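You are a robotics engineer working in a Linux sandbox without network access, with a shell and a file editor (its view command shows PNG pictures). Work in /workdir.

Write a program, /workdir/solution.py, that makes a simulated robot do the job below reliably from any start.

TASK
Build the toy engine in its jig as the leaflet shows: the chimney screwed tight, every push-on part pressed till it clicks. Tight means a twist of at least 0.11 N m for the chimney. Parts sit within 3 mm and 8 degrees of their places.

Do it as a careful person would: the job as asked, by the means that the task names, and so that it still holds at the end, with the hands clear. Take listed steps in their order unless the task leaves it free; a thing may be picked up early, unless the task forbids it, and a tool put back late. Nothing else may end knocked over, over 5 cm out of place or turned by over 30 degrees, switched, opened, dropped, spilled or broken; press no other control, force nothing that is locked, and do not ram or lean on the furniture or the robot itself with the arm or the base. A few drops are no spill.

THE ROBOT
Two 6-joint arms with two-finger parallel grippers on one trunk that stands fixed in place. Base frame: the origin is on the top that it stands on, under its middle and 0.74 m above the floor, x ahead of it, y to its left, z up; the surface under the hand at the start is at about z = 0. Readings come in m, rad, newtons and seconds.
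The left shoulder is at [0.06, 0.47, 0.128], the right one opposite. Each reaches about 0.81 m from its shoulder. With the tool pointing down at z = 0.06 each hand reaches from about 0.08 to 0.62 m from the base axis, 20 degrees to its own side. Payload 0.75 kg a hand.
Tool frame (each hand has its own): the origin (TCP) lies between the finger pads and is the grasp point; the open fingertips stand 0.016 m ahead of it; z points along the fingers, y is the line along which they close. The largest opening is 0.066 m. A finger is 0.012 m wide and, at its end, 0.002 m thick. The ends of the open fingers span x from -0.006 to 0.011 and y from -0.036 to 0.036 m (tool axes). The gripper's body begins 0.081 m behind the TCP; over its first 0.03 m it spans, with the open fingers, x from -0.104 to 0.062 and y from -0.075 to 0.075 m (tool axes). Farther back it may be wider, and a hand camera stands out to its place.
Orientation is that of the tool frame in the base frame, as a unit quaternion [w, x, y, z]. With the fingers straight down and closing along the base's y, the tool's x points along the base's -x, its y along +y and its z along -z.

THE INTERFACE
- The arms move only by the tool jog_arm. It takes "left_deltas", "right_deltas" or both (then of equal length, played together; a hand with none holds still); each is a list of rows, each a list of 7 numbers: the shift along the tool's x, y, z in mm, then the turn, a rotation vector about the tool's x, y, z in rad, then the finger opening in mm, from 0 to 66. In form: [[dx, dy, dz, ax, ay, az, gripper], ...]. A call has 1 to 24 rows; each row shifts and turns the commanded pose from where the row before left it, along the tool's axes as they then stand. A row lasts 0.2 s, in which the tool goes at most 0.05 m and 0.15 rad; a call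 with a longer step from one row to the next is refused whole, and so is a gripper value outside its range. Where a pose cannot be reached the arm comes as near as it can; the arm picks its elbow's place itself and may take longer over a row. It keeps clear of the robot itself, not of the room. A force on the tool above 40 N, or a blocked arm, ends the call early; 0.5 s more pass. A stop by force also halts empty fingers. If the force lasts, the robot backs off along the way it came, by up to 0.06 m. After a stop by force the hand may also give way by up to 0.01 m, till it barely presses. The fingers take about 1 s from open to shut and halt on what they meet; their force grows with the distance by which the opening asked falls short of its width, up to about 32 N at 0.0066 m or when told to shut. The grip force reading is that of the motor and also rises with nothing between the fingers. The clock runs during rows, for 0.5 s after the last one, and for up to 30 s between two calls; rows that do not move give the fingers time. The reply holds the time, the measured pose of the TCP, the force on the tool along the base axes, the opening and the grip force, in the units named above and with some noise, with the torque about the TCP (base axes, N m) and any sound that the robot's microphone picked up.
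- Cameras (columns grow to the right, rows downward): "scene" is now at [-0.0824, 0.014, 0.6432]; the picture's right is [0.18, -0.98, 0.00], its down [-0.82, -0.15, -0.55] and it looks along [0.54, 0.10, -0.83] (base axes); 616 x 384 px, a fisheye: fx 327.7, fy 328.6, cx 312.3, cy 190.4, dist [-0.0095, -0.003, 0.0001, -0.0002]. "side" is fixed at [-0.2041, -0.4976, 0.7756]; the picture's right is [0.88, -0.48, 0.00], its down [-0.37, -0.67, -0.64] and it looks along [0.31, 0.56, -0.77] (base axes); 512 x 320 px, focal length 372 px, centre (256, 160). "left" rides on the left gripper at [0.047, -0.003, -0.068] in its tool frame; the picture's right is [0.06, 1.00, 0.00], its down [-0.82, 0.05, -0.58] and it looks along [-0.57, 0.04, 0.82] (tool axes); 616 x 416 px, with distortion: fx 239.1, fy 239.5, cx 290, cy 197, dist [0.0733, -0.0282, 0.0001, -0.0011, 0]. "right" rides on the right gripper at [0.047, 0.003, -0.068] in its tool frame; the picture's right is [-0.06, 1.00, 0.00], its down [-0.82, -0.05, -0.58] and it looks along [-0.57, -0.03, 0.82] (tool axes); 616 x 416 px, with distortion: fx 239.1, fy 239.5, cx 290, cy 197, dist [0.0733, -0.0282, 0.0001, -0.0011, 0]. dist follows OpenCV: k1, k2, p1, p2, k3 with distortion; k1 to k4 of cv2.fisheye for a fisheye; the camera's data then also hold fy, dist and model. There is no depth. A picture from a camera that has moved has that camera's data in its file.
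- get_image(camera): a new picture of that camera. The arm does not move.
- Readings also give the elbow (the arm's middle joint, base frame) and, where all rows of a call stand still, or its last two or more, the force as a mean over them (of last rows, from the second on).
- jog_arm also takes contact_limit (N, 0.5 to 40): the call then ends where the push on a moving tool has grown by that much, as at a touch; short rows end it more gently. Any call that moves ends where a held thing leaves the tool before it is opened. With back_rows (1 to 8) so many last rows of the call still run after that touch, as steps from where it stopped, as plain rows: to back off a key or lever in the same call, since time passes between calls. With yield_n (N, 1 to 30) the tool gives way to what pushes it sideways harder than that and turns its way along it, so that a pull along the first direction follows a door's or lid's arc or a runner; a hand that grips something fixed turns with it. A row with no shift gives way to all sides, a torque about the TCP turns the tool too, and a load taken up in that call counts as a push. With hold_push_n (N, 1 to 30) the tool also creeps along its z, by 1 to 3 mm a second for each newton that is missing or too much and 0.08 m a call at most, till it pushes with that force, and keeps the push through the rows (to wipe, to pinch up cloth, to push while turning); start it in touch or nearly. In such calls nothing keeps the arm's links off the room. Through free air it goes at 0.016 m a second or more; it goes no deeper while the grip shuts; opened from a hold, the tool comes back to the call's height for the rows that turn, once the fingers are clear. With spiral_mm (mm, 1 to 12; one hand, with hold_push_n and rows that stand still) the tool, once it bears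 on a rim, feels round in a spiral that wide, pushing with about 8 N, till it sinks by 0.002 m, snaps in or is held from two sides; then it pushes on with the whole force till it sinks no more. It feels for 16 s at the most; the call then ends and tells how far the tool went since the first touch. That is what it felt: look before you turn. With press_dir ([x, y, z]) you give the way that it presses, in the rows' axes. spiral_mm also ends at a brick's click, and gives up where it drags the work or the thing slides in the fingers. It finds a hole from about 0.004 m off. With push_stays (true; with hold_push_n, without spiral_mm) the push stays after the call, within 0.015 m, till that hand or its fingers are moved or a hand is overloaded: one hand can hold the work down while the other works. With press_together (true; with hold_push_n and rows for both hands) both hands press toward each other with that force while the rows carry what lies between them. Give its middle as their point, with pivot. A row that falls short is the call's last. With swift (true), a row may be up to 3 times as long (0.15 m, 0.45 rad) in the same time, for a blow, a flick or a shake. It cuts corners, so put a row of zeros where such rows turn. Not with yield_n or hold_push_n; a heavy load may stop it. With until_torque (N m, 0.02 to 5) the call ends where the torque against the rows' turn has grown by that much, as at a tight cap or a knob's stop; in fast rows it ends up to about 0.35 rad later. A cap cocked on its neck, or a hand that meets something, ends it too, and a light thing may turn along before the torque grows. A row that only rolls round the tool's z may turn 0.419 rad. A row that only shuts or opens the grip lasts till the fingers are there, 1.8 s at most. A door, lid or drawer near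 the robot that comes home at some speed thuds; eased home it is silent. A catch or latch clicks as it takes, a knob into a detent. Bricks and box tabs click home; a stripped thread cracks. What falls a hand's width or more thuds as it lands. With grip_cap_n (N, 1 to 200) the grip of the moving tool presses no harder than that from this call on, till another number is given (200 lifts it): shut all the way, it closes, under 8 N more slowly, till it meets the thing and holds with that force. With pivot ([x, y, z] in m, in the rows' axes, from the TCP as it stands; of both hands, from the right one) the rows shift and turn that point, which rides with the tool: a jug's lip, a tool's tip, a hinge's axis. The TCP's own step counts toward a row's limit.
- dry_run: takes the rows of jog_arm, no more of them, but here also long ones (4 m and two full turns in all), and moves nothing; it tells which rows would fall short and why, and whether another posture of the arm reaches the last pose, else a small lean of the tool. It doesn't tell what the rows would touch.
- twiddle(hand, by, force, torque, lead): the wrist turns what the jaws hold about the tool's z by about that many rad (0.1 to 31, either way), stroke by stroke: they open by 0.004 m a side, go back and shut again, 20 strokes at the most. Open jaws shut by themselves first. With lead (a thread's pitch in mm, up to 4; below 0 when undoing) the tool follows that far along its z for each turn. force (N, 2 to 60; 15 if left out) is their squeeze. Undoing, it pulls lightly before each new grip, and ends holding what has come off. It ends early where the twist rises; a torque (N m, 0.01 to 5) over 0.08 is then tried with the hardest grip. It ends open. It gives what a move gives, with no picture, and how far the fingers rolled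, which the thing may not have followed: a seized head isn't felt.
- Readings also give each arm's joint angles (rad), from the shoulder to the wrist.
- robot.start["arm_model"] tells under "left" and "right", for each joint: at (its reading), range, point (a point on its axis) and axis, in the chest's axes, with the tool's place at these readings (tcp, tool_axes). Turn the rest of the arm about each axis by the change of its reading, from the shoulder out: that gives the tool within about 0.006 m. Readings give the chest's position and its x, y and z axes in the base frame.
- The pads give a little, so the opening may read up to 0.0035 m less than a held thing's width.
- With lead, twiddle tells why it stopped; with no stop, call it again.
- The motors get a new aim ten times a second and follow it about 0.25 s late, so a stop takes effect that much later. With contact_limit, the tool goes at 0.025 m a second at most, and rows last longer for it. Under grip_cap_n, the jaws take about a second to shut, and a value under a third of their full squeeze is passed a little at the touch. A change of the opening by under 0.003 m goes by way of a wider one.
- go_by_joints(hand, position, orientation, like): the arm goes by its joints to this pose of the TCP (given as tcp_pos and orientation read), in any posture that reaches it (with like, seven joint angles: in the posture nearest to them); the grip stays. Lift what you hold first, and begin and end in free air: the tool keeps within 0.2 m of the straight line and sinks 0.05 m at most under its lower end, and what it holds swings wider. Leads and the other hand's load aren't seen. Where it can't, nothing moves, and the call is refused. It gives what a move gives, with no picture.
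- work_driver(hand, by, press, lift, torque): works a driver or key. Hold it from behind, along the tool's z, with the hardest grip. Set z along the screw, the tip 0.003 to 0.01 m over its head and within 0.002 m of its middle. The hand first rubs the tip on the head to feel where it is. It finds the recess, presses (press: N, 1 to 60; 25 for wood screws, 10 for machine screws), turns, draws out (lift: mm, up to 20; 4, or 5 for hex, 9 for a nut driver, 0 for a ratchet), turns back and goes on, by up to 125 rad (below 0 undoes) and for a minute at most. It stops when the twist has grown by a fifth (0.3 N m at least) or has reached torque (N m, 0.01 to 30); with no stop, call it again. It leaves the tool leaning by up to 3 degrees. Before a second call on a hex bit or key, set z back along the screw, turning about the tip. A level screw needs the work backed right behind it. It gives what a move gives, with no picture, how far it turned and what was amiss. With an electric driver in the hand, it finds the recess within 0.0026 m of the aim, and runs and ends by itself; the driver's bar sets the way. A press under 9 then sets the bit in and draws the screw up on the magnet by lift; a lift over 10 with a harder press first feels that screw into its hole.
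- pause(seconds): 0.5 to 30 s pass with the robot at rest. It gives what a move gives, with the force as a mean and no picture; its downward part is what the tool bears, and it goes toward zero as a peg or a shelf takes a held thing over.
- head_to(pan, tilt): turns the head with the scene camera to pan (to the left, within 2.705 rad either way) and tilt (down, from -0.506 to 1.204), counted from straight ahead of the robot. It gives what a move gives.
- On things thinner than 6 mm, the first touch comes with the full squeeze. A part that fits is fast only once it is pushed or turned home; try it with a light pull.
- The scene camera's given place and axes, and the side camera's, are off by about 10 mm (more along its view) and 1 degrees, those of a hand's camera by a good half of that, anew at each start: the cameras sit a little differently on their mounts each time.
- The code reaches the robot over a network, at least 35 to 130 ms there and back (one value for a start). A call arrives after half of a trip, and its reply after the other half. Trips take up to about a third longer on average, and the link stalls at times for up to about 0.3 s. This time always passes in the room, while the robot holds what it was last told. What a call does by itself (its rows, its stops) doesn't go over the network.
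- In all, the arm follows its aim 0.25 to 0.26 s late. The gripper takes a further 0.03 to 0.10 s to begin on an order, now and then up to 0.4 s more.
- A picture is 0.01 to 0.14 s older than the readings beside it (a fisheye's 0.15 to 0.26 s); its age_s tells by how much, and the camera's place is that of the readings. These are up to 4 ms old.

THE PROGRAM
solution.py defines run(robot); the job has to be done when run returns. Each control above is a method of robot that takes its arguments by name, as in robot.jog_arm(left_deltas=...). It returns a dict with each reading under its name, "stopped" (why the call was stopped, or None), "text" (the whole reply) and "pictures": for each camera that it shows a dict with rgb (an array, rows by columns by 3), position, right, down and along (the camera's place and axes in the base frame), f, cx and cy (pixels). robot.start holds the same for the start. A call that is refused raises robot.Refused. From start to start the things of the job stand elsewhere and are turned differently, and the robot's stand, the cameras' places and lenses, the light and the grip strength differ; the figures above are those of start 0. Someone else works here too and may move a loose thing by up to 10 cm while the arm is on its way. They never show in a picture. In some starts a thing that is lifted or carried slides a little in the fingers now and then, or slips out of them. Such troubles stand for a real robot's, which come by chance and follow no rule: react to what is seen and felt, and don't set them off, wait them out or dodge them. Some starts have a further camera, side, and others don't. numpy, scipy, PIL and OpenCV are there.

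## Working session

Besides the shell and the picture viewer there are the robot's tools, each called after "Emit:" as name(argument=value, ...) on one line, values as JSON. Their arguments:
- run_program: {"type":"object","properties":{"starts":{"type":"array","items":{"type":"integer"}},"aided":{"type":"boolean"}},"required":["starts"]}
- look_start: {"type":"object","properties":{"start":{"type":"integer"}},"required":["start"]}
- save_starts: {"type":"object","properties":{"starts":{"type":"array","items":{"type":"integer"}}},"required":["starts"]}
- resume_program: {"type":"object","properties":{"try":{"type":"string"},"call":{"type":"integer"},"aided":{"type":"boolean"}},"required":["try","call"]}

Start 0 reads:
clock: 0.0
left_tcp_pos: [0.3484, 0.0554, 0.2387]
left_orientation: [-0.005, 0.003, 1.0, 0.007]
left_wrist_force: [0.1, 0.9, 0.0]
left_torque: [-0.04, 0.0, -0.02]
left_finger_gap: 0.066
left_gripper_force: 0.1
left_joint angles: [0.963, 0.646, 0.0, 0.562, 0.0, 1.951, 0.958]
left_elbow: [0.1898, 0.284, 0.3341]
right_tcp_pos: [0.2812, -0.2147, 0.3061]
right_orientation: [-0.004, -0.002, 1.0, -0.006]
right_wrist_force: [0.2, -0.8, -0.2]
right_torque: [0.0, -0.02, 0.0]
right_finger_gap: 0.0657
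right_gripper_force: 0.2
right_joint angles: [0.857, -0.03, 0.0, 1.344, 0.0, 1.841, 0.853]
right_elbow: [0.094, -0.4331, 0.4295]
chest position: [0.0001, -0.0, 0.128]
chest axes: [[1.0, -0.0002, 0.0], [0.0002, 1.0, 0.0], [0.0, 0.0, 1.0]]
head pan, tilt: [0.178, 0.984]
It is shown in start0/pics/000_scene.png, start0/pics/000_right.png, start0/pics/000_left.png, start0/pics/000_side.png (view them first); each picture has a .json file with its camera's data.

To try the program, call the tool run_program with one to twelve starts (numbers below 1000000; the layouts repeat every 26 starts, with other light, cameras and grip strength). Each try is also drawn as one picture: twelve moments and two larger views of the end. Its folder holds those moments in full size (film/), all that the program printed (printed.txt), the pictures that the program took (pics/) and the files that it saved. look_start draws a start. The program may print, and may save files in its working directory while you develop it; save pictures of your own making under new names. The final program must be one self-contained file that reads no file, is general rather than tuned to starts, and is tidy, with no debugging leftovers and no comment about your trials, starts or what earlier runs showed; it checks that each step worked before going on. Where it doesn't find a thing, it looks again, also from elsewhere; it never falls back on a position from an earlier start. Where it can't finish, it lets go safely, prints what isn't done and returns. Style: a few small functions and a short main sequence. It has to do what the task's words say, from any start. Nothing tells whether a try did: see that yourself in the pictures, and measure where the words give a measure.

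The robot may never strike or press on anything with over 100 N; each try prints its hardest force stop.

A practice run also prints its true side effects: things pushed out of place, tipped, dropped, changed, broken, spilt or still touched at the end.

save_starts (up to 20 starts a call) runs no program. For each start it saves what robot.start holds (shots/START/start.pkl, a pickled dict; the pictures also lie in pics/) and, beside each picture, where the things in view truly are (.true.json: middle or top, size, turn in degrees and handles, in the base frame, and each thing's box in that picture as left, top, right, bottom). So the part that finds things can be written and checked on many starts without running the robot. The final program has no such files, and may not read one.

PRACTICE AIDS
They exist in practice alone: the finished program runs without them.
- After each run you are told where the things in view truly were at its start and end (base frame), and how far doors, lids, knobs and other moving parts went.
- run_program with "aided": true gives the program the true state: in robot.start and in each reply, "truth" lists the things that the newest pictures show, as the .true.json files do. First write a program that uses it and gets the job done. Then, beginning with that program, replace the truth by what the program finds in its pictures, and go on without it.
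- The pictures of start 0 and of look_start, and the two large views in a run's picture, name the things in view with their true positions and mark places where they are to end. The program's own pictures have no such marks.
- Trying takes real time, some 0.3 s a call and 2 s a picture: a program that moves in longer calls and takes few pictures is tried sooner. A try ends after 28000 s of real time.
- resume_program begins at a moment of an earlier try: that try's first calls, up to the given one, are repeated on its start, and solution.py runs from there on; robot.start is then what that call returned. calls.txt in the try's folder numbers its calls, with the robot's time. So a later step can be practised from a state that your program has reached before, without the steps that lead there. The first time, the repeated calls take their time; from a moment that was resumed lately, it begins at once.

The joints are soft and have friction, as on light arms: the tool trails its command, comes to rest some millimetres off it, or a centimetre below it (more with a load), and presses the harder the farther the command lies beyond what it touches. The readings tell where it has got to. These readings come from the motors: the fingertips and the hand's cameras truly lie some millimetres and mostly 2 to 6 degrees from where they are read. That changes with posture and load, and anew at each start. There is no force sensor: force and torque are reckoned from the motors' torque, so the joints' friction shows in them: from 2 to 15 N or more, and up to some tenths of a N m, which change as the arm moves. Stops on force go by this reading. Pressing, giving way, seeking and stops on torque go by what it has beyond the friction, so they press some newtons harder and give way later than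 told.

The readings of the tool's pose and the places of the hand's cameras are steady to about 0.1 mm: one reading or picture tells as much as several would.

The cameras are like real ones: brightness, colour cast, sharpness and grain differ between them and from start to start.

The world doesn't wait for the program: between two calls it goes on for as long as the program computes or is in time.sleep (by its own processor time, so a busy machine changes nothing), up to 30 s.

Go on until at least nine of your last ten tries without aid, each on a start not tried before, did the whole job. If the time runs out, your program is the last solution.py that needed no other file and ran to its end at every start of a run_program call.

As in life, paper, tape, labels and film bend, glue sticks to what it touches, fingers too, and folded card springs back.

```bash
cd /workdir && ls -laR . | head -50 && cat start0/pics/*.json && nproc && python -c "import numpy, scipy, cv2, sys; print(sys.version, numpy.__version__, scipy.__version__, cv2.__version__)"
```

```text
.:
total 16
drwxr-xr-x  4 agent agent 4096 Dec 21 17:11 .
drwxr-xr-x 22 root  root  4096 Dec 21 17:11 ..
drwxr-xr-x  2 agent agent 4096 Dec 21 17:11 pics
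drwxr-xr-x  3 agent agent 4096 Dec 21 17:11 start0

./pics:
total 8
drwxr-xr-x 2 agent agent 4096 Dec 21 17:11 .
drwxr-xr-x 4 agent agent 4096 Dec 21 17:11 ..

./start0:
total 12
drwxr-xr-x 3 agent agent 4096 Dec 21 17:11 .
drwxr-xr-x 4 agent agent 4096 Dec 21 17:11 ..
drwxr-xr-x 2 agent agent 4096 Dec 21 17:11 pics

./start0/pics:
total 1212
drwxr-xr-x 2 agent agent   4096 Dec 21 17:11 .
drwxr-xr-x 3 agent agent   4096 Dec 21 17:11 ..
-rw-r--r-- 1 agent agent    277 Jan  1  1970 000_left.json
-rw-r--r-- 1 agent agent 323376 Jan  1  1970 000_left.png
-rw-r--r-- 1 agent agent    279 Jan  1  1970 000_right.json
-rw-r--r-- 1 agent agent 291495 Jan  1  1970 000_right.png
-rw-r--r-- 1 agent agent    274 Jan  1  1970 000_scene.json
-rw-r--r-- 1 agent agent 342729 Jan  1  1970 000_scene.png
-rw-r--r-- 1 agent agent    198 Jan  1  1970 000_side.json
-rw-r--r-- 1 agent agent 252033 Jan  1  1970 000_side.png
{"position": [0.3012, 0.0523, 0.3081], "right": [-0.0565, 0.9983, 0.0135], "down": [0.8231, 0.0389, 0.5666], "along": [0.5652, 0.0432, -0.8239], "f": 239.1, "cx": 290.0, "cy": 197.0, "fy": 239.5, "dist": [0.0733, -0.0282, 0.0001, -0.0011, 0], "model": "radial", "age_s": 0.038}{"position": [0.2349, -0.2114, 0.3744], "right": [0.0546, 0.9985, -0.0137], "down": [0.822, -0.0371, 0.5683], "along": [0.5669, -0.0422, -0.8227], "f": 239.1, "cx": 290.0, "cy": 197.0, "fy": 239.5, "dist": [0.0733, -0.0282, 0.0001, -0.0011, 0], "model": "radial", "age_s": 0.023}{"position": [-0.0824, 0.014, 0.6432], "right": [0.1772, -0.9842, 0.0], "down": [-0.8201, -0.1476, -0.5528], "along": [0.544, 0.0979, -0.8333], "f": 327.7, "cx": 312.3, "cy": 190.4, "fy": 328.6, "dist": [-0.0095, -0.003, 0.0001, -0.0002], "model": "fisheye", "age_s": 0.222}{"position": [-0.2041, -0.4976, 0.7756], "right": [0.8772,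 -0.48, 0.0], "down": [-0.3687, -0.6738, -0.6404], "along": [0.3074, 0.5618, -0.7681], "f": 372.5, "cx": 256.0, "cy": 160.0, "age_s": 0.035}2
3.13.15 (main, Aug  5 2026, 12:25:43) [GCC 15.3.0] 2.3.5 1.16.1 4.12.0
```

View /workdir/start0/pics/000_scene.png

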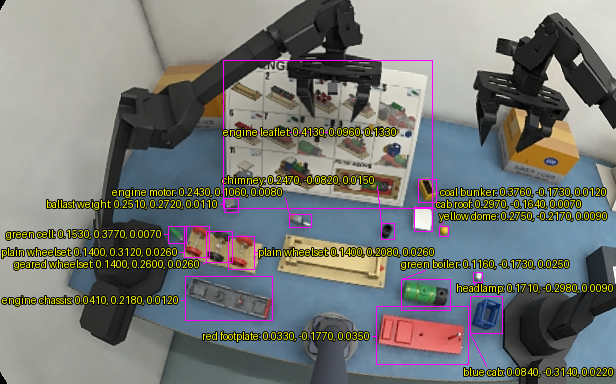

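View /workdir/start0/pics/000_right.png

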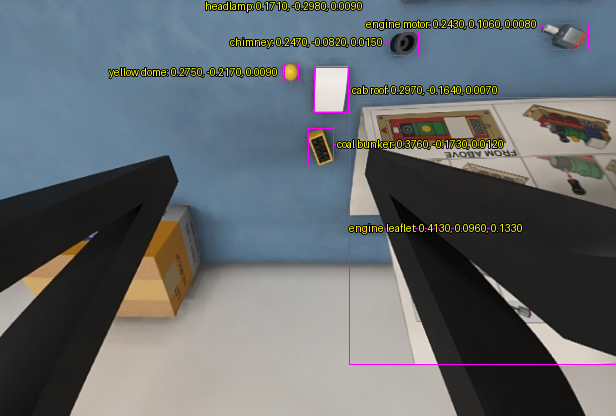

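View /workdir/start0/pics/000_left.png

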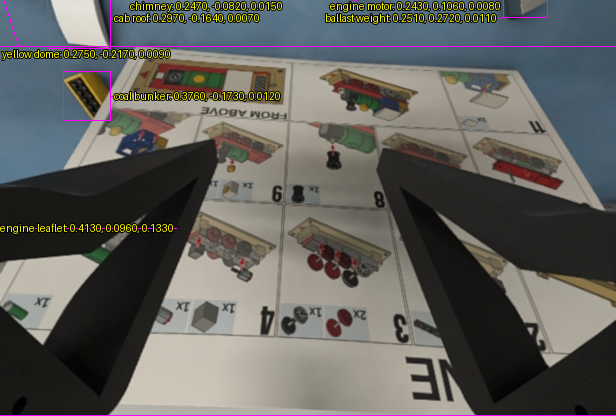

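View /workdir/start0/pics/000_side.png

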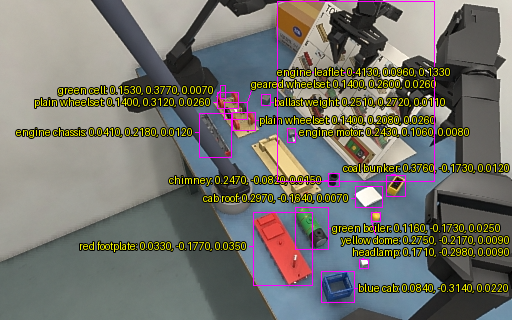

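Emit:
save_starts(starts=[0,1,2,3,4,5,6,7,8,9,10,11,12])

```text
shots/0: start.pkl, pics/000_scene.true.json, pics/000_right.true.json, pics/000_left.true.json, pics/000_side.true.json
shots/1: start.pkl, pics/000_scene.true.json, pics/000_right.true.json, pics/000_left.true.json, pics/000_side.true.json
shots/2: start.pkl, pics/000_scene.true.json, pics/000_right.true.json, pics/000_left.true.json, pics/000_side.true.json
shots/3: start.pkl, pics/000_scene.true.json, pics/000_right.true.json, pics/000_left.true.json, pics/000_side.true.json
shots/4: start.pkl, pics/000_scene.true.json, pics/000_right.true.json, pics/000_left.true.json, pics/000_side.true.json
shots/5: start.pkl, pics/000_scene.true.json, pics/000_right.true.json, pics/000_left.true.json, pics/000_side.true.json
shots/6: start.pkl, pics/000_scene.true.json, pics/000_right.true.json, pics/000_left.true.json, pics/000_side.true.json
shots/7: start.pkl, pics/000_scene.true.json, pics/000_right.true.json, pics/000_left.true.json, pics/000_side.true.json
shots/8: start.pkl, pics/000_scene.true.json, pics/000_right.true.json, pics/000_left.true.json, pics/000_side.true.json
shots/9: start.pkl, pics/000_scene.true.json, pics/000_right.true.json, pics/000_left.true.json, pics/000_side.true.json
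shots/10: start.pkl, pics/000_scene.true.json, pics/000_right.true.json, pics/000_left.true.json, pics/000_side.true.json
shots/11: start.pkl, pics/000_scene.true.json, pics/000_right.true.json, pics/000_left.true.json, pics/000_side.true.json
shots/12: start.pkl, pics/000_scene.true.json, pics/000_right.true.json, pics/000_left.true.json, pics/000_side.true.json
```

Emit:
look_start(start=1)

```text
clock: 0.0
left_tcp_pos: [0.3272, 0.1296, 0.2195]
left_orientation: [-0.005, 0.004, 1.0, 0.005]
left_wrist_force: [-1.0, -1.5, 0.7]
left_torque: [0.01, -0.01, -0.03]
left_finger_gap: 0.0659
left_gripper_force: 0.1
left_joint angles: [0.904, 0.265, 0.0, 1.246, 0.002, 1.644, 0.897]
left_elbow: [0.1446, 0.3643, 0.4021]
right_tcp_pos: [0.3653, -0.2008, 0.2197]
right_orientation: [-0.005, -0.002, 1.0, -0.005]
right_wrist_force: [-0.2, -0.2, 0.3]
right_torque: [0.01, 0.04, -0.02]
right_finger_gap: 0.066
right_gripper_force: 0.1
right_joint angles: [0.723, 0.173, 0.0, 1.377, 0.0, 1.607, 0.719]
right_elbow: [0.1433, -0.3966, 0.4143]
chest position: [-0.0001, -0.0001, 0.1279]
chest axes: [[1.0, -0.0002, 0.0], [0.0002, 1.0, 0.0], [0.0, 0.0, 1.0]]
head pan, tilt: [0.492, 1.201]
pictures: runs/002_start1/pics/000_scene.png, runs/002_start1/pics/000_right.png, runs/002_start1/pics/000_left.png, runs/002_start1/pics/000_side.png
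```

```bash
cd /workdir && cat shots/0/pics/000_scene.true.json; echo; ls shots/0/pics; python - <<'E'
import pickle
d=pickle.load(open('shots/0/start.pkl','rb'))
for k,v in d.items():
    if k=='pictures':
        for c,p in v.items(): print(c,{a:(b if a!='rgb' else b.shape) for a,b in p.items()})
    else: print(k,':',v)
E
```

```text
{"time_s": 0.0, "things": [{"name": "engine chassis", "centre": [0.041, 0.218, 0.012], "size": [0.183, 0.04, 0.023], "yaw": -92.0, "tilt": 0, "foot_top_z": [0.0, 0.023], "box": [185, 276, 272, 320]}, {"name": "geared wheelset", "centre": [0.14, 0.26, 0.026], "size": [0.037, 0.057, 0.037], "yaw": -90.0, "tilt": 15, "foot_top_z": [0.003, 0.049], "box": [206, 231, 232, 262]}, {"name": "plain wheelset", "centre": [0.14, 0.312, 0.026], "size": [0.037, 0.057, 0.037], "yaw": -90.0, "tilt": 15, "foot_top_z": [0.003, 0.049], "box": [184, 226, 209, 257]}, {"name": "plain wheelset", "centre": [0.14, 0.208, 0.026], "size": [0.037, 0.057, 0.037], "yaw": -90.0, "tilt": 15, "foot_top_z": [0.003, 0.049], "box": [228, 236, 254, 269]}, {"name": "engine motor", "centre": [0.243, 0.106, 0.008], "size": [0.047, 0.02, 0.015], "yaw": -106.0, "tilt": 0, "foot_top_z": [0.0, 0.015], "box": [289, 214, 311, 227]}, {"name": "ballast weight", "centre": [0.251, 0.272, 0.011], "size": [0.022, 0.022, 0.022], "yaw": -56.0, "tilt": 0, "foot_top_z": [0.0, 0.022], "box": [224, 198, 238, 212]}, {"name": "green boiler", "centre": [0.116, -0.173, 0.025], "size": [0.088, 0.036, 0.049], "yaw": -94.0, "tilt": 0, "foot_top_z": [0.0, 0.049], "box": [401, 279, 450, 310]}, {"name": "green cell", "centre": [0.153, 0.377, 0.007], "size": [0.05, 0.014, 0.014], "yaw": -119.0, "tilt": 0, "foot_top_z": [0.0, 0.014], "box": [168, 226, 186, 243]}, {"name": "red footplate", "centre": [0.033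, -0.177, 0.035], "size": [0.17, 0.058, 0.069], "yaw": -93.0, "tilt": 0, "foot_top_z": [0.0, 0.069], "box": [376, 306, 468, 364]}, {"name": "chimney", "centre": [0.247, -0.082, 0.015], "size": [0.023, 0.023, 0.029], "yaw": -101.0, "tilt": 0, "foot_top_z": [0.0, 0.029], "box": [381, 223, 394, 239]}, {"name": "yellow dome", "centre": [0.275, -0.217, 0.009], "size": [0.019, 0.019, 0.018], "yaw": -60.0, "tilt": 0, "foot_top_z": [0.0, 0.018], "box": [439, 226, 448, 236]}, {"name": "headlamp", "centre": [0.171, -0.298, 0.009], "size": [0.012, 0.014, 0.018], "yaw": -109.0, "tilt": 0, "foot_top_z": [0.0, 0.018], "box": [473, 272, 482, 282]}, {"name": "blue cab", "centre": [0.084, -0.314, 0.022], "size": [0.038, 0.05, 0.044], "yaw": -106.0, "tilt": 0, "foot_top_z": [0.0, 0.044], "box": [470, 296, 502, 333]}, {"name": "cab roof", "centre": [0.297, -0.164, 0.007], "size": [0.041, 0.055, 0.014], "yaw": -91.0, "tilt": 0, "foot_top_z": [0.0, 0.015], "box": [414, 207, 432, 231]}, {"name": "coal bunker", "centre": [0.376, -0.173, 0.012], "size": [0.023, 0.046, 0.024], "yaw": -68.0, "tilt": 0, "foot_top_z": [0.0, 0.024], "box": [418, 179, 436, 202]}, {"name": "engine leaflet", "centre": [0.413, 0.096, 0.133], "size": [0.42, 0.193, 0.265], "yaw": -89.0, "tilt": 0, "foot_top_z": [0.0, 0.265], "box": [223, 60, 432, 208]}]}
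000_left.json
000_left.png
000_left.true.json
000_right.json
000_right.png
000_right.true.json
000_scene.json
000_scene.png
000_scene.true.json
000_side.json
000_side.png
000_side.true.json
stopped : None
text : clock: 0.0
left_tcp_pos: [0.3484, 0.0554, 0.2387]
left_orientation: [-0.005, 0.003, 1.0, 0.007]
left_wrist_force: [0.1, 0.9, 0.0]
left_torque: [-0.04, 0.0, -0.02]
left_finger_gap: 0.066
left_gripper_force: 0.1
left_joint angles: [0.963, 0.646, 0.0, 0.562, 0.0, 1.951, 0.958]
left_elbow: [0.1898, 0.284, 0.3341]
right_tcp_pos: [0.2812, -0.2147, 0.3061]
right_orientation: [-0.004, -0.002, 1.0, -0.006]
right_wrist_force: [0.2, -0.8, -0.2]
right_torque: [0.0, -0.02, 0.0]
right_finger_gap: 0.0657
right_gripper_force: 0.2
right_joint angles: [0.857, -0.03, 0.0, 1.344, 0.0, 1.841, 0.853]
right_elbow: [0.094, -0.4331, 0.4295]
chest position: [0.0001, -0.0, 0.128]
chest axes: [[1.0, -0.0002, 0.0], [0.0002, 1.0, 0.0], [0.0, 0.0, 1.0]]
head pan, tilt: [0.178, 0.984]
clock : 0.0
left_tcp_pos : [0.3484, 0.0554, 0.2387]
left_orientation : [-0.005, 0.003, 1.0, 0.007]
left_wrist_force : [0.1, 0.9, 0.0]
left_torque : [-0.04, 0.0, -0.02]
left_finger_gap : 0.066
left_gripper_force : 0.1
left_joint angles : [0.963, 0.646, 0.0, 0.562, 0.0, 1.951, 0.958]
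left_elbow : [0.1898, 0.284, 0.3341]
right_tcp_pos : [0.2812, -0.2147, 0.3061]
right_orientation : [-0.004, -0.002, 1.0, -0.006]
right_wrist_force : [0.2, -0.8, -0.2]
right_torque : [0.0, -0.02, 0.0]
right_finger_gap : 0.0657
right_gripper_force : 0.2
right_joint angles : [0.857, -0.03, 0.0, 1.344, 0.0, 1.841, 0.853]
right_elbow : [0.094, -0.4331, 0.4295]
chest position : [0.0001, -0.0, 0.128]
chest axes : [[1.0, -0.0002, 0.0], [0.0002, 1.0, 0.0], [0.0, 0.0, 1.0]]
head pan, tilt : [0.178, 0.984]
scene {'position': array([-0.0824,  0.014 ,  0.6432]), 'right': array([ 0.1772, -0.9842,  0.    ]), 'down': array([-0.8201, -0.1476, -0.5528]), 'along': array([ 0.544 ,  0.0979, -0.8333]), 'f': 327.7, 'cx': 312.3, 'cy': 190.4, 'fy': 328.6, 'dist': array([-0.0095, -0.003 ,  0.0001, -0.0002]), 'model': 'fisheye', 'age_s': 0.222, 'rgb': (384, 616, 3)}
right {'position': array([ 0.2349, -0.2114,  0.3744]), 'right': array([ 0.0546,  0.9985, -0.0137]), 'down': array([ 0.822 , -0.0371,  0.5683]), 'along': array([ 0.5669, -0.0422, -0.8227]), 'f': 239.1, 'cx': 290.0, 'cy': 197.0, 'fy': 239.5, 'dist': array([ 0.0733, -0.0282,  0.0001, -0.0011,  0.    ]), 'model': 'radial', 'age_s': 0.023, 'rgb': (416, 616, 3)}
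left {'position': array([0.3012, 0.0523, 0.3081]), 'right': array([-0.0565,  0.9983,  0.0135]), 'down': array([0.8231, 0.0389, 0.5666]), 'along': array([ 0.5652,  0.0432, -0.8239]), 'f': 239.1, 'cx': 290.0, 'cy': 197.0, 'fy': 239.5, 'dist': array([ 0.0733, -0.0282,  0.0001, -0.0011,  0.    ]), 'model': 'radial', 'age_s': 0.038, 'rgb': (416, 616, 3)}
side {'position': array([-0.2041, -0.4976,  0.7756]), 'right': array([ 0.8772, -0.48  ,  0.    ]), 'down': array([-0.3687, -0.6738, -0.6404]), 'along': array([ 0.3074,  0.5618, -0.7681]), 'f': 372.5, 'cx': 256.0, 'cy': 160.0, 'age_s': 0.035, 'rgb': (320, 512, 3)}
arm_model : {'left': {'at': [0.9629, 0.64507, 0.0, 0.56252, 0.00035, 1.9518, 0.95766], 'range': [[-3.05433, 3.05433], [-1.81514, 1.22173], [0.0, 0.0], [0.03491, 3.10669], [-3.05433, 3.05433], [-1.8326, 2.19911], [-3.05433, 3.05433]], 'point': [[0.06, 0.47, -0.048], [0.06, 0.47, 0.0], [0.06, 0.47, 0.0], [0.1902, 0.2829, 0.204], [0.297, 0.1294, 0.275], [0.3503, 0.0527, 0.3106], [0.3492, 0.0542, 0.2058]], 'axis': [[0.0, 0.0, -1.0], [0.8209, 0.5711, 0.0], [0.0, 0.0, 0.0], [0.8209, 0.5711, 0.0], [-0.5339, 0.7673, -0.3553], [0.821, 0.571, -0.0004], [0.0105, -0.0144, 0.9998]], 'slides': [False, False, False, False, False, False, False], 'tcp': [0.3483, 0.0556, 0.1108], 'tool_axes': [[-0.9999, 0.0045, 0.0098], [0.0046, 0.9999, 0.0144], [-0.0097, 0.0144, -0.9998]]}, 'right': {'at': [0.85765, -0.03002, 0.0, 1.34425, -0.0007, 1.84185, 0.85277], 'range': [[-3.05433, 3.05433], [-1.81514, 1.22173], [0.0, 0.0], [0.03491, 3.10669], [-3.05433, 3.05433], [-1.8326, 2.19911], [-3.05433, 3.05433]], 'point': [[0.06, -0.47, -0.048], [0.06, -0.47, 0.0], [0.06, -0.47, 0.0], [0.0931, -0.4318, 0.3017], [0.2196, -0.2855, 0.3524], [0.2829, -0.2123, 0.3778], [0.282, -0.2135, 0.2731]], 'axis': [[0.0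, 0.0, 1.0], [-0.7563, 0.6542, 0.0], [0.0, 0.0, 0.0], [-0.7563, 0.6542, 0.0], [0.6328, 0.7316, 0.2537], [-0.7562, 0.6543, -0.0007], [-0.0089, -0.0114, -0.9999]], 'slides': [False, False, False, False, False, False, False], 'tcp': [0.2812, -0.2146, 0.1781], 'tool_axes': [[-1.0, -0.0038, 0.0082], [-0.0039, 0.9999, -0.0114], [-0.0081, -0.0114, -0.9999]]}}
```

View /workdir/runs/002_start1/pics/000_scene.png

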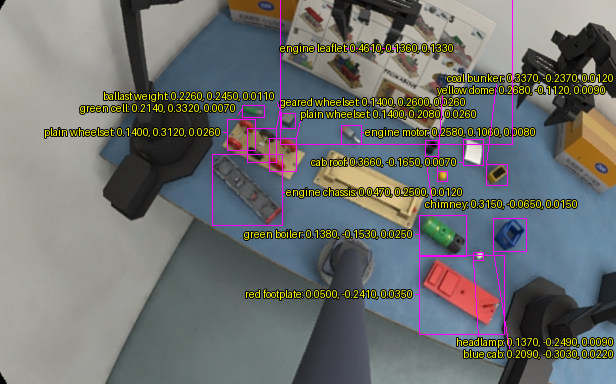

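Emit:
save_starts(starts=[13,14,15,16,17,18,19,20,21,22,23,24,25])

```text
shots/13: start.pkl, pics/000_scene.true.json, pics/000_right.true.json, pics/000_left.true.json, pics/000_side.true.json
shots/14: start.pkl, pics/000_scene.true.json, pics/000_right.true.json, pics/000_left.true.json, pics/000_side.true.json
shots/15: start.pkl, pics/000_scene.true.json, pics/000_right.true.json, pics/000_left.true.json, pics/000_side.true.json
shots/16: start.pkl, pics/000_scene.true.json, pics/000_right.true.json, pics/000_left.true.json, pics/000_side.true.json
shots/17: start.pkl, pics/000_scene.true.json, pics/000_right.true.json, pics/000_left.true.json, pics/000_side.true.json
shots/18: start.pkl, pics/000_scene.true.json, pics/000_right.true.json, pics/000_left.true.json, pics/000_side.true.json
shots/19: start.pkl, pics/000_scene.true.json, pics/000_right.true.json, pics/000_left.true.json, pics/000_side.true.json
shots/20: start.pkl, pics/000_scene.true.json, pics/000_right.true.json, pics/000_left.true.json, pics/000_side.true.json
shots/21: start.pkl, pics/000_scene.true.json, pics/000_right.true.json, pics/000_left.true.json, pics/000_side.true.json
shots/22: start.pkl, pics/000_scene.true.json, pics/000_right.true.json, pics/000_left.true.json, pics/000_side.true.json
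shots/23: start.pkl, pics/000_scene.true.json, pics/000_right.true.json, pics/000_left.true.json, pics/000_side.true.json
shots/24: start.pkl, pics/000_scene.true.json, pics/000_right.true.json, pics/000_left.true.json, pics/000_side.true.json
shots/25: start.pkl, pics/000_scene.true.json, pics/000_right.true.json, pics/000_left.true.json, pics/000_side.true.json
```

```bash
cd /workdir && python - <<'E'
import pickle, json, glob, numpy as np, cv2
from collections import defaultdict
T=defaultdict(list)
ims=[]
for s in range(26):
    d=pickle.load(open(f'shots/{s}/start.pkl','rb'))
    seen={}
    for f in glob.glob(f'shots/{s}/pics/*.true.json'):
        for t in json.load(open(f))['things']:
            seen[(t['name'],tuple(t['centre']))]=t
    for t in seen.values(): T[t['name']].append((s,*t['centre'],t['yaw'],t['tilt'],*t['size']))
    print(s,list(d['pictures']),d['head pan, tilt'],d['left_tcp_pos'],d['right_tcp_pos'],len(seen), d['pictures']['scene']['position'], d['pictures']['scene']['f'], d['pictures']['left']['f'],d['pictures']['left']['cx'],d['pictures']['left']['cy'],d['pictures']['left']['rgb'].shape)
    ims.append(d['pictures']['scene']['rgb'])
np.set_printoptions(precision=3,suppress=True,linewidth=200)
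for k,v in T.items():
    v=np.array(v); print(k,len(v)); print('  min',v.min(0)[1:]); print('  max',v.max(0)[1:])
for j in range(0,26,9):
    g=ims[j:j+9]; g+= [np.zeros_like(ims[0])]*(9-len(g))
    cv2.imwrite(f'/tmp/m{j}.png',np.vstack([np.hstack(g[i:i+3]) for i in (0,3,6)])[:,:,::-1])
E
```

```text
0 ['scene', 'right', 'left', 'side'] [0.178, 0.984] [0.3484, 0.0554, 0.2387] [0.2812, -0.2147, 0.3061] 16 [-0.0824  0.014   0.6432] 327.7 239.1 290.0 197.0 (416, 616, 3)
1 ['scene', 'right', 'left', 'side'] [0.492, 1.201] [0.3272, 0.1296, 0.2195] [0.3653, -0.2008, 0.2197] 16 [-0.1058  0.029   0.6281] 327.7 239.1 290.0 197.0 (416, 616, 3)
2 ['scene', 'right', 'left', 'side'] [0.321, 1.201] [0.4303, 0.313, 0.2195] [0.347, -0.0621, 0.218] 16 [-0.1017  0.0194  0.6281] 327.7 239.1 290.0 197.0 (416, 616, 3)
3 ['scene', 'right', 'left', 'side'] [0.129, 1.201] [0.3515, 0.0339, 0.2182] [0.422, -0.3637, 0.2412] 16 [-0.0991  0.008   0.6281] 327.7 239.1 290.0 197.0 (416, 616, 3)
4 ['scene', 'right', 'left', 'side'] [0.286, 0.878] [0.3312, 0.1198, 0.2189] [0.3105, -0.1688, 0.274] 16 [-0.0771  0.0243  0.6522] 327.7 239.1 290.0 197.0 (416, 616, 3)
5 ['scene', 'right', 'left', 'side'] [0.271, 1.201] [0.325, 0.1363, 0.2189] [0.3253, -0.1366, 0.2454] 16 [-0.1008  0.0164  0.6281] 327.7 239.1 290.0 197.0 (416, 616, 3)
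6 ['scene', 'right', 'left', 'side'] [0.182, 1.115] [0.2874, 0.0105, 0.2179] [0.3011, -0.2891, 0.2941] 16 [-0.0925  0.0124  0.6335] 327.7 239.1 290.0 197.0 (416, 616, 3)
7 ['scene', 'right', 'left', 'side'] [0.311, 1.201] [0.3471, 0.0593, 0.2185] [0.3337, -0.2501, 0.2523] 16 [-0.1015  0.0189  0.6281] 327.7 239.1 290.0 197.0 (416, 616, 3)
8 ['scene', 'right', 'left', 'side'] [0.218, 0.972] [0.3168, 0.155, 0.2196] [0.3321, -0.1188, 0.2605] 16 [-0.082   0.0173  0.6442] 327.7 239.1 290.0 197.0 (416, 616, 3)
9 ['scene', 'right', 'left', 'side'] [-0.002, 1.201] [0.3374, 0.1019, 0.2486] [0.367, -0.197, 0.2197] 16 [-0.0986 -0.      0.6281] 327.7 239.1 290.0 197.0 (416, 616, 3)
10 ['scene', 'right', 'left', 'side'] [0.162, 0.927] [0.3731, 0.1861, 0.219] [0.2745, -0.0888, 0.2189] 16 [-0.078   0.0135  0.6479] 327.7 239.1 290.0 197.0 (416, 616, 3)
11 ['scene', 'right', 'left', 'side'] [-0.358, 1.201] [0.3403, 0.0927, 0.2186] [0.3835, -0.2652, 0.2198] 16 [-0.1025 -0.0215  0.6281] 327.7 239.1 290.0 197.0 (416, 616, 3)
12 ['scene', 'right', 'left', 'side'] [0.188, 1.201] [0.2822, 0.0586, 0.2708] [0.3323, -0.2535, 0.2793] 16 [-0.0997  0.0115  0.6281] 327.7 239.1 290.0 197.0 (416, 616, 3)
13 ['scene', 'right', 'left', 'side'] [-0.168, 1.059] [0.3437, 0.0772, 0.2187] [0.3422, -0.2391, 0.2622] 16 [-0.0879 -0.0122  0.6375] 327.7 239.1 290.0 197.0 (416, 616, 3)
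14 ['scene', 'right', 'left', 'side'] [0.169, 0.972] [0.3426, 0.0807, 0.2427] [0.3554, -0.2184, 0.2199] 16 [-0.0812  0.0135  0.6443] 327.7 239.1 290.0 197.0 (416, 616, 3)
15 ['scene', 'right', 'left', 'side'] [0.309, 1.201] [0.3319, 0.1192, 0.2489] [0.3172, -0.1533, 0.2192] 16 [-0.1015  0.0187  0.6281] 327.7 239.1 290.0 197.0 (416, 616, 3)
16 ['scene', 'right', 'left', 'side'] [-0.361, 1.201] [0.324, 0.4808, 0.3396] [0.3952, -0.4692, 0.2031] 15 [-0.1026 -0.0217  0.6281] 327.7 239.1 290.0 197.0 (416, 616, 3)
17 ['scene', 'right', 'left', 'side'] [0.089, 1.201] [0.3326, 0.115, 0.247] [0.3592, -0.2119, 0.2203] 16 [-0.0989  0.0054  0.6281] 327.7 239.1 290.0 197.0 (416, 616, 3)
18 ['scene', 'right', 'left', 'side'] [0.019, 1.009] [0.319, 0.15, 0.2193] [0.3305, -0.1221, 0.2194] 16 [-0.0798  0.0016  0.6363] 327.7 239.1 290.0 197.0 (416, 616, 3)
19 ['scene', 'right', 'left', 'side'] [0.386, 1.201] [0.3508, 0.0378, 0.2178] [0.3012, -0.184, 0.2635] 16 [-0.1031  0.0231  0.6281] 327.7 239.1 290.0 197.0 (416, 616, 3)
20 ['scene', 'right', 'left', 'side'] [-0.274, 1.201] [0.2884, 0.0146, 0.218] [0.3103, -0.2809, 0.3019] 16 [-0.1009 -0.0166  0.6281] 327.7 239.1 290.0 197.0 (416, 616, 3)
21 ['scene', 'right', 'left', 'side'] [0.096, 1.047] [0.2835, 0.0505, 0.2703] [0.2987, -0.1882, 0.249] 16 [-0.0861  0.0071  0.6385] 327.7 239.1 290.0 197.0 (416, 616, 3)
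22 ['scene', 'right', 'left', 'side'] [0.166, 1.201] [0.2872, 0.0222, 0.2181] [0.3383, -0.2443, 0.267] 16 [-0.0995  0.0101  0.6281] 327.7 239.1 290.0 197.0 (416, 616, 3)
23 ['scene', 'right', 'left', 'side'] [0.346, 1.201] [0.3511, 0.0291, 0.2173] [0.3419, -0.2392, 0.2413] 16 [-0.1022  0.0208  0.6281] 327.7 239.1 290.0 197.0 (416, 616, 3)
24 ['scene', 'right', 'left', 'side'] [-0.264, 1.201] [0.3956, 0.4695, 0.2032] [0.2668, -0.3813, 0.3468] 16 [-0.1007 -0.0159  0.6281] 327.7 239.1 290.0 197.0 (416, 616, 3)
25 ['scene', 'right', 'left', 'side'] [-0.482, 1.145] [0.3493, 0.0474, 0.2184] [0.3254, -0.2625, 0.2857] 16 [-0.1014 -0.0306  0.6316] 327.7 239.1 290.0 197.0 (416, 616, 3)
engine chassis 26
  min [  -0.004   -0.23     0.012 -116.       0.       0.183    0.04     0.023]
  max [ 0.189  0.303  0.012 90.     0.     0.183  0.04   0.023]
geared wheelset 26
  min [  0.09   -0.21    0.026 -90.     15.      0.037   0.057   0.037]
  max [ 0.14   0.26   0.026 90.    15.     0.037  0.057  0.037]
plain wheelset 52
  min [  0.09   -0.262   0.026 -90.     15.      0.037   0.057   0.037]
  max [ 0.14   0.312  0.026 90.    15.     0.037  0.057  0.037]
engine motor 26
  min [  -0.067   -0.086    0.008 -129.       0.       0.047    0.02     0.015]
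  max [ 0.347  0.235  0.008 87.     0.     0.047  0.02   0.015]
ballast weight 26
  min [   0.052   -0.198    0.011 -107.       0.       0.022    0.022    0.022]
  max [ 0.344  0.308  0.011 82.     0.     0.022  0.022  0.022]
green boiler 26
  min [   0.017   -0.21     0.025 -117.       0.       0.088    0.036    0.049]
  max [ 0.172  0.205  0.025 75.     0.     0.088  0.036  0.049]
green cell 26
  min [   0.019   -0.328    0.007 -119.       0.       0.05     0.014    0.014]
  max [  0.376   0.398   0.007 106.      0.      0.05    0.014   0.014]
red footplate 26
  min [  -0.003   -0.288    0.035 -114.       0.       0.17     0.058    0.069]
  max [ 0.243  0.156  0.035 86.     0.     0.17   0.058  0.069]
chimney 26
  min [   0.081   -0.186    0.015 -128.       0.       0.023    0.023    0.029]
  max [  0.346   0.243   0.015 100.      0.      0.023   0.023   0.029]
yellow dome 26
  min [   0.031   -0.228    0.009 -114.       0.       0.019    0.019    0.018]
  max [ 0.332  0.176  0.009 66.     0.     0.019  0.019  0.018]
headlamp 26
  min [  -0.104   -0.298    0.009 -125.       0.       0.012    0.014    0.018]
  max [ 0.325  0.266  0.009 97.     0.     0.012  0.014  0.018]
blue cab 26
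  min [   0.035   -0.377    0.022 -121.       0.       0.038    0.05     0.044]
  max [ 0.274  0.367  0.022 77.     0.     0.038  0.05   0.044]
cab roof 26
  min [  -0.063   -0.262    0.007 -119.       0.       0.041    0.055    0.014]
  max [ 0.366  0.159  0.007 65.     0.     0.041  0.055  0.014]
coal bunker 26
  min [  -0.092   -0.336    0.012 -127.       0.       0.023    0.046    0.024]
  max [ 0.421  0.324  0.012 74.     0.     0.023  0.046  0.024]
engine leaflet 24
  min [   0.408   -0.112    0.133 -103.       0.       0.42     0.193    0.265]
  max [  0.52    0.136   0.133 -73.      0.      0.42    0.193   0.265]
small parts carton 1
  min [  0.495   0.43    0.065 -84.      0.      0.2     0.14    0.13 ]
  max [  0.495   0.43    0.065 -84.      0.      0.2     0.14    0.13 ]
```

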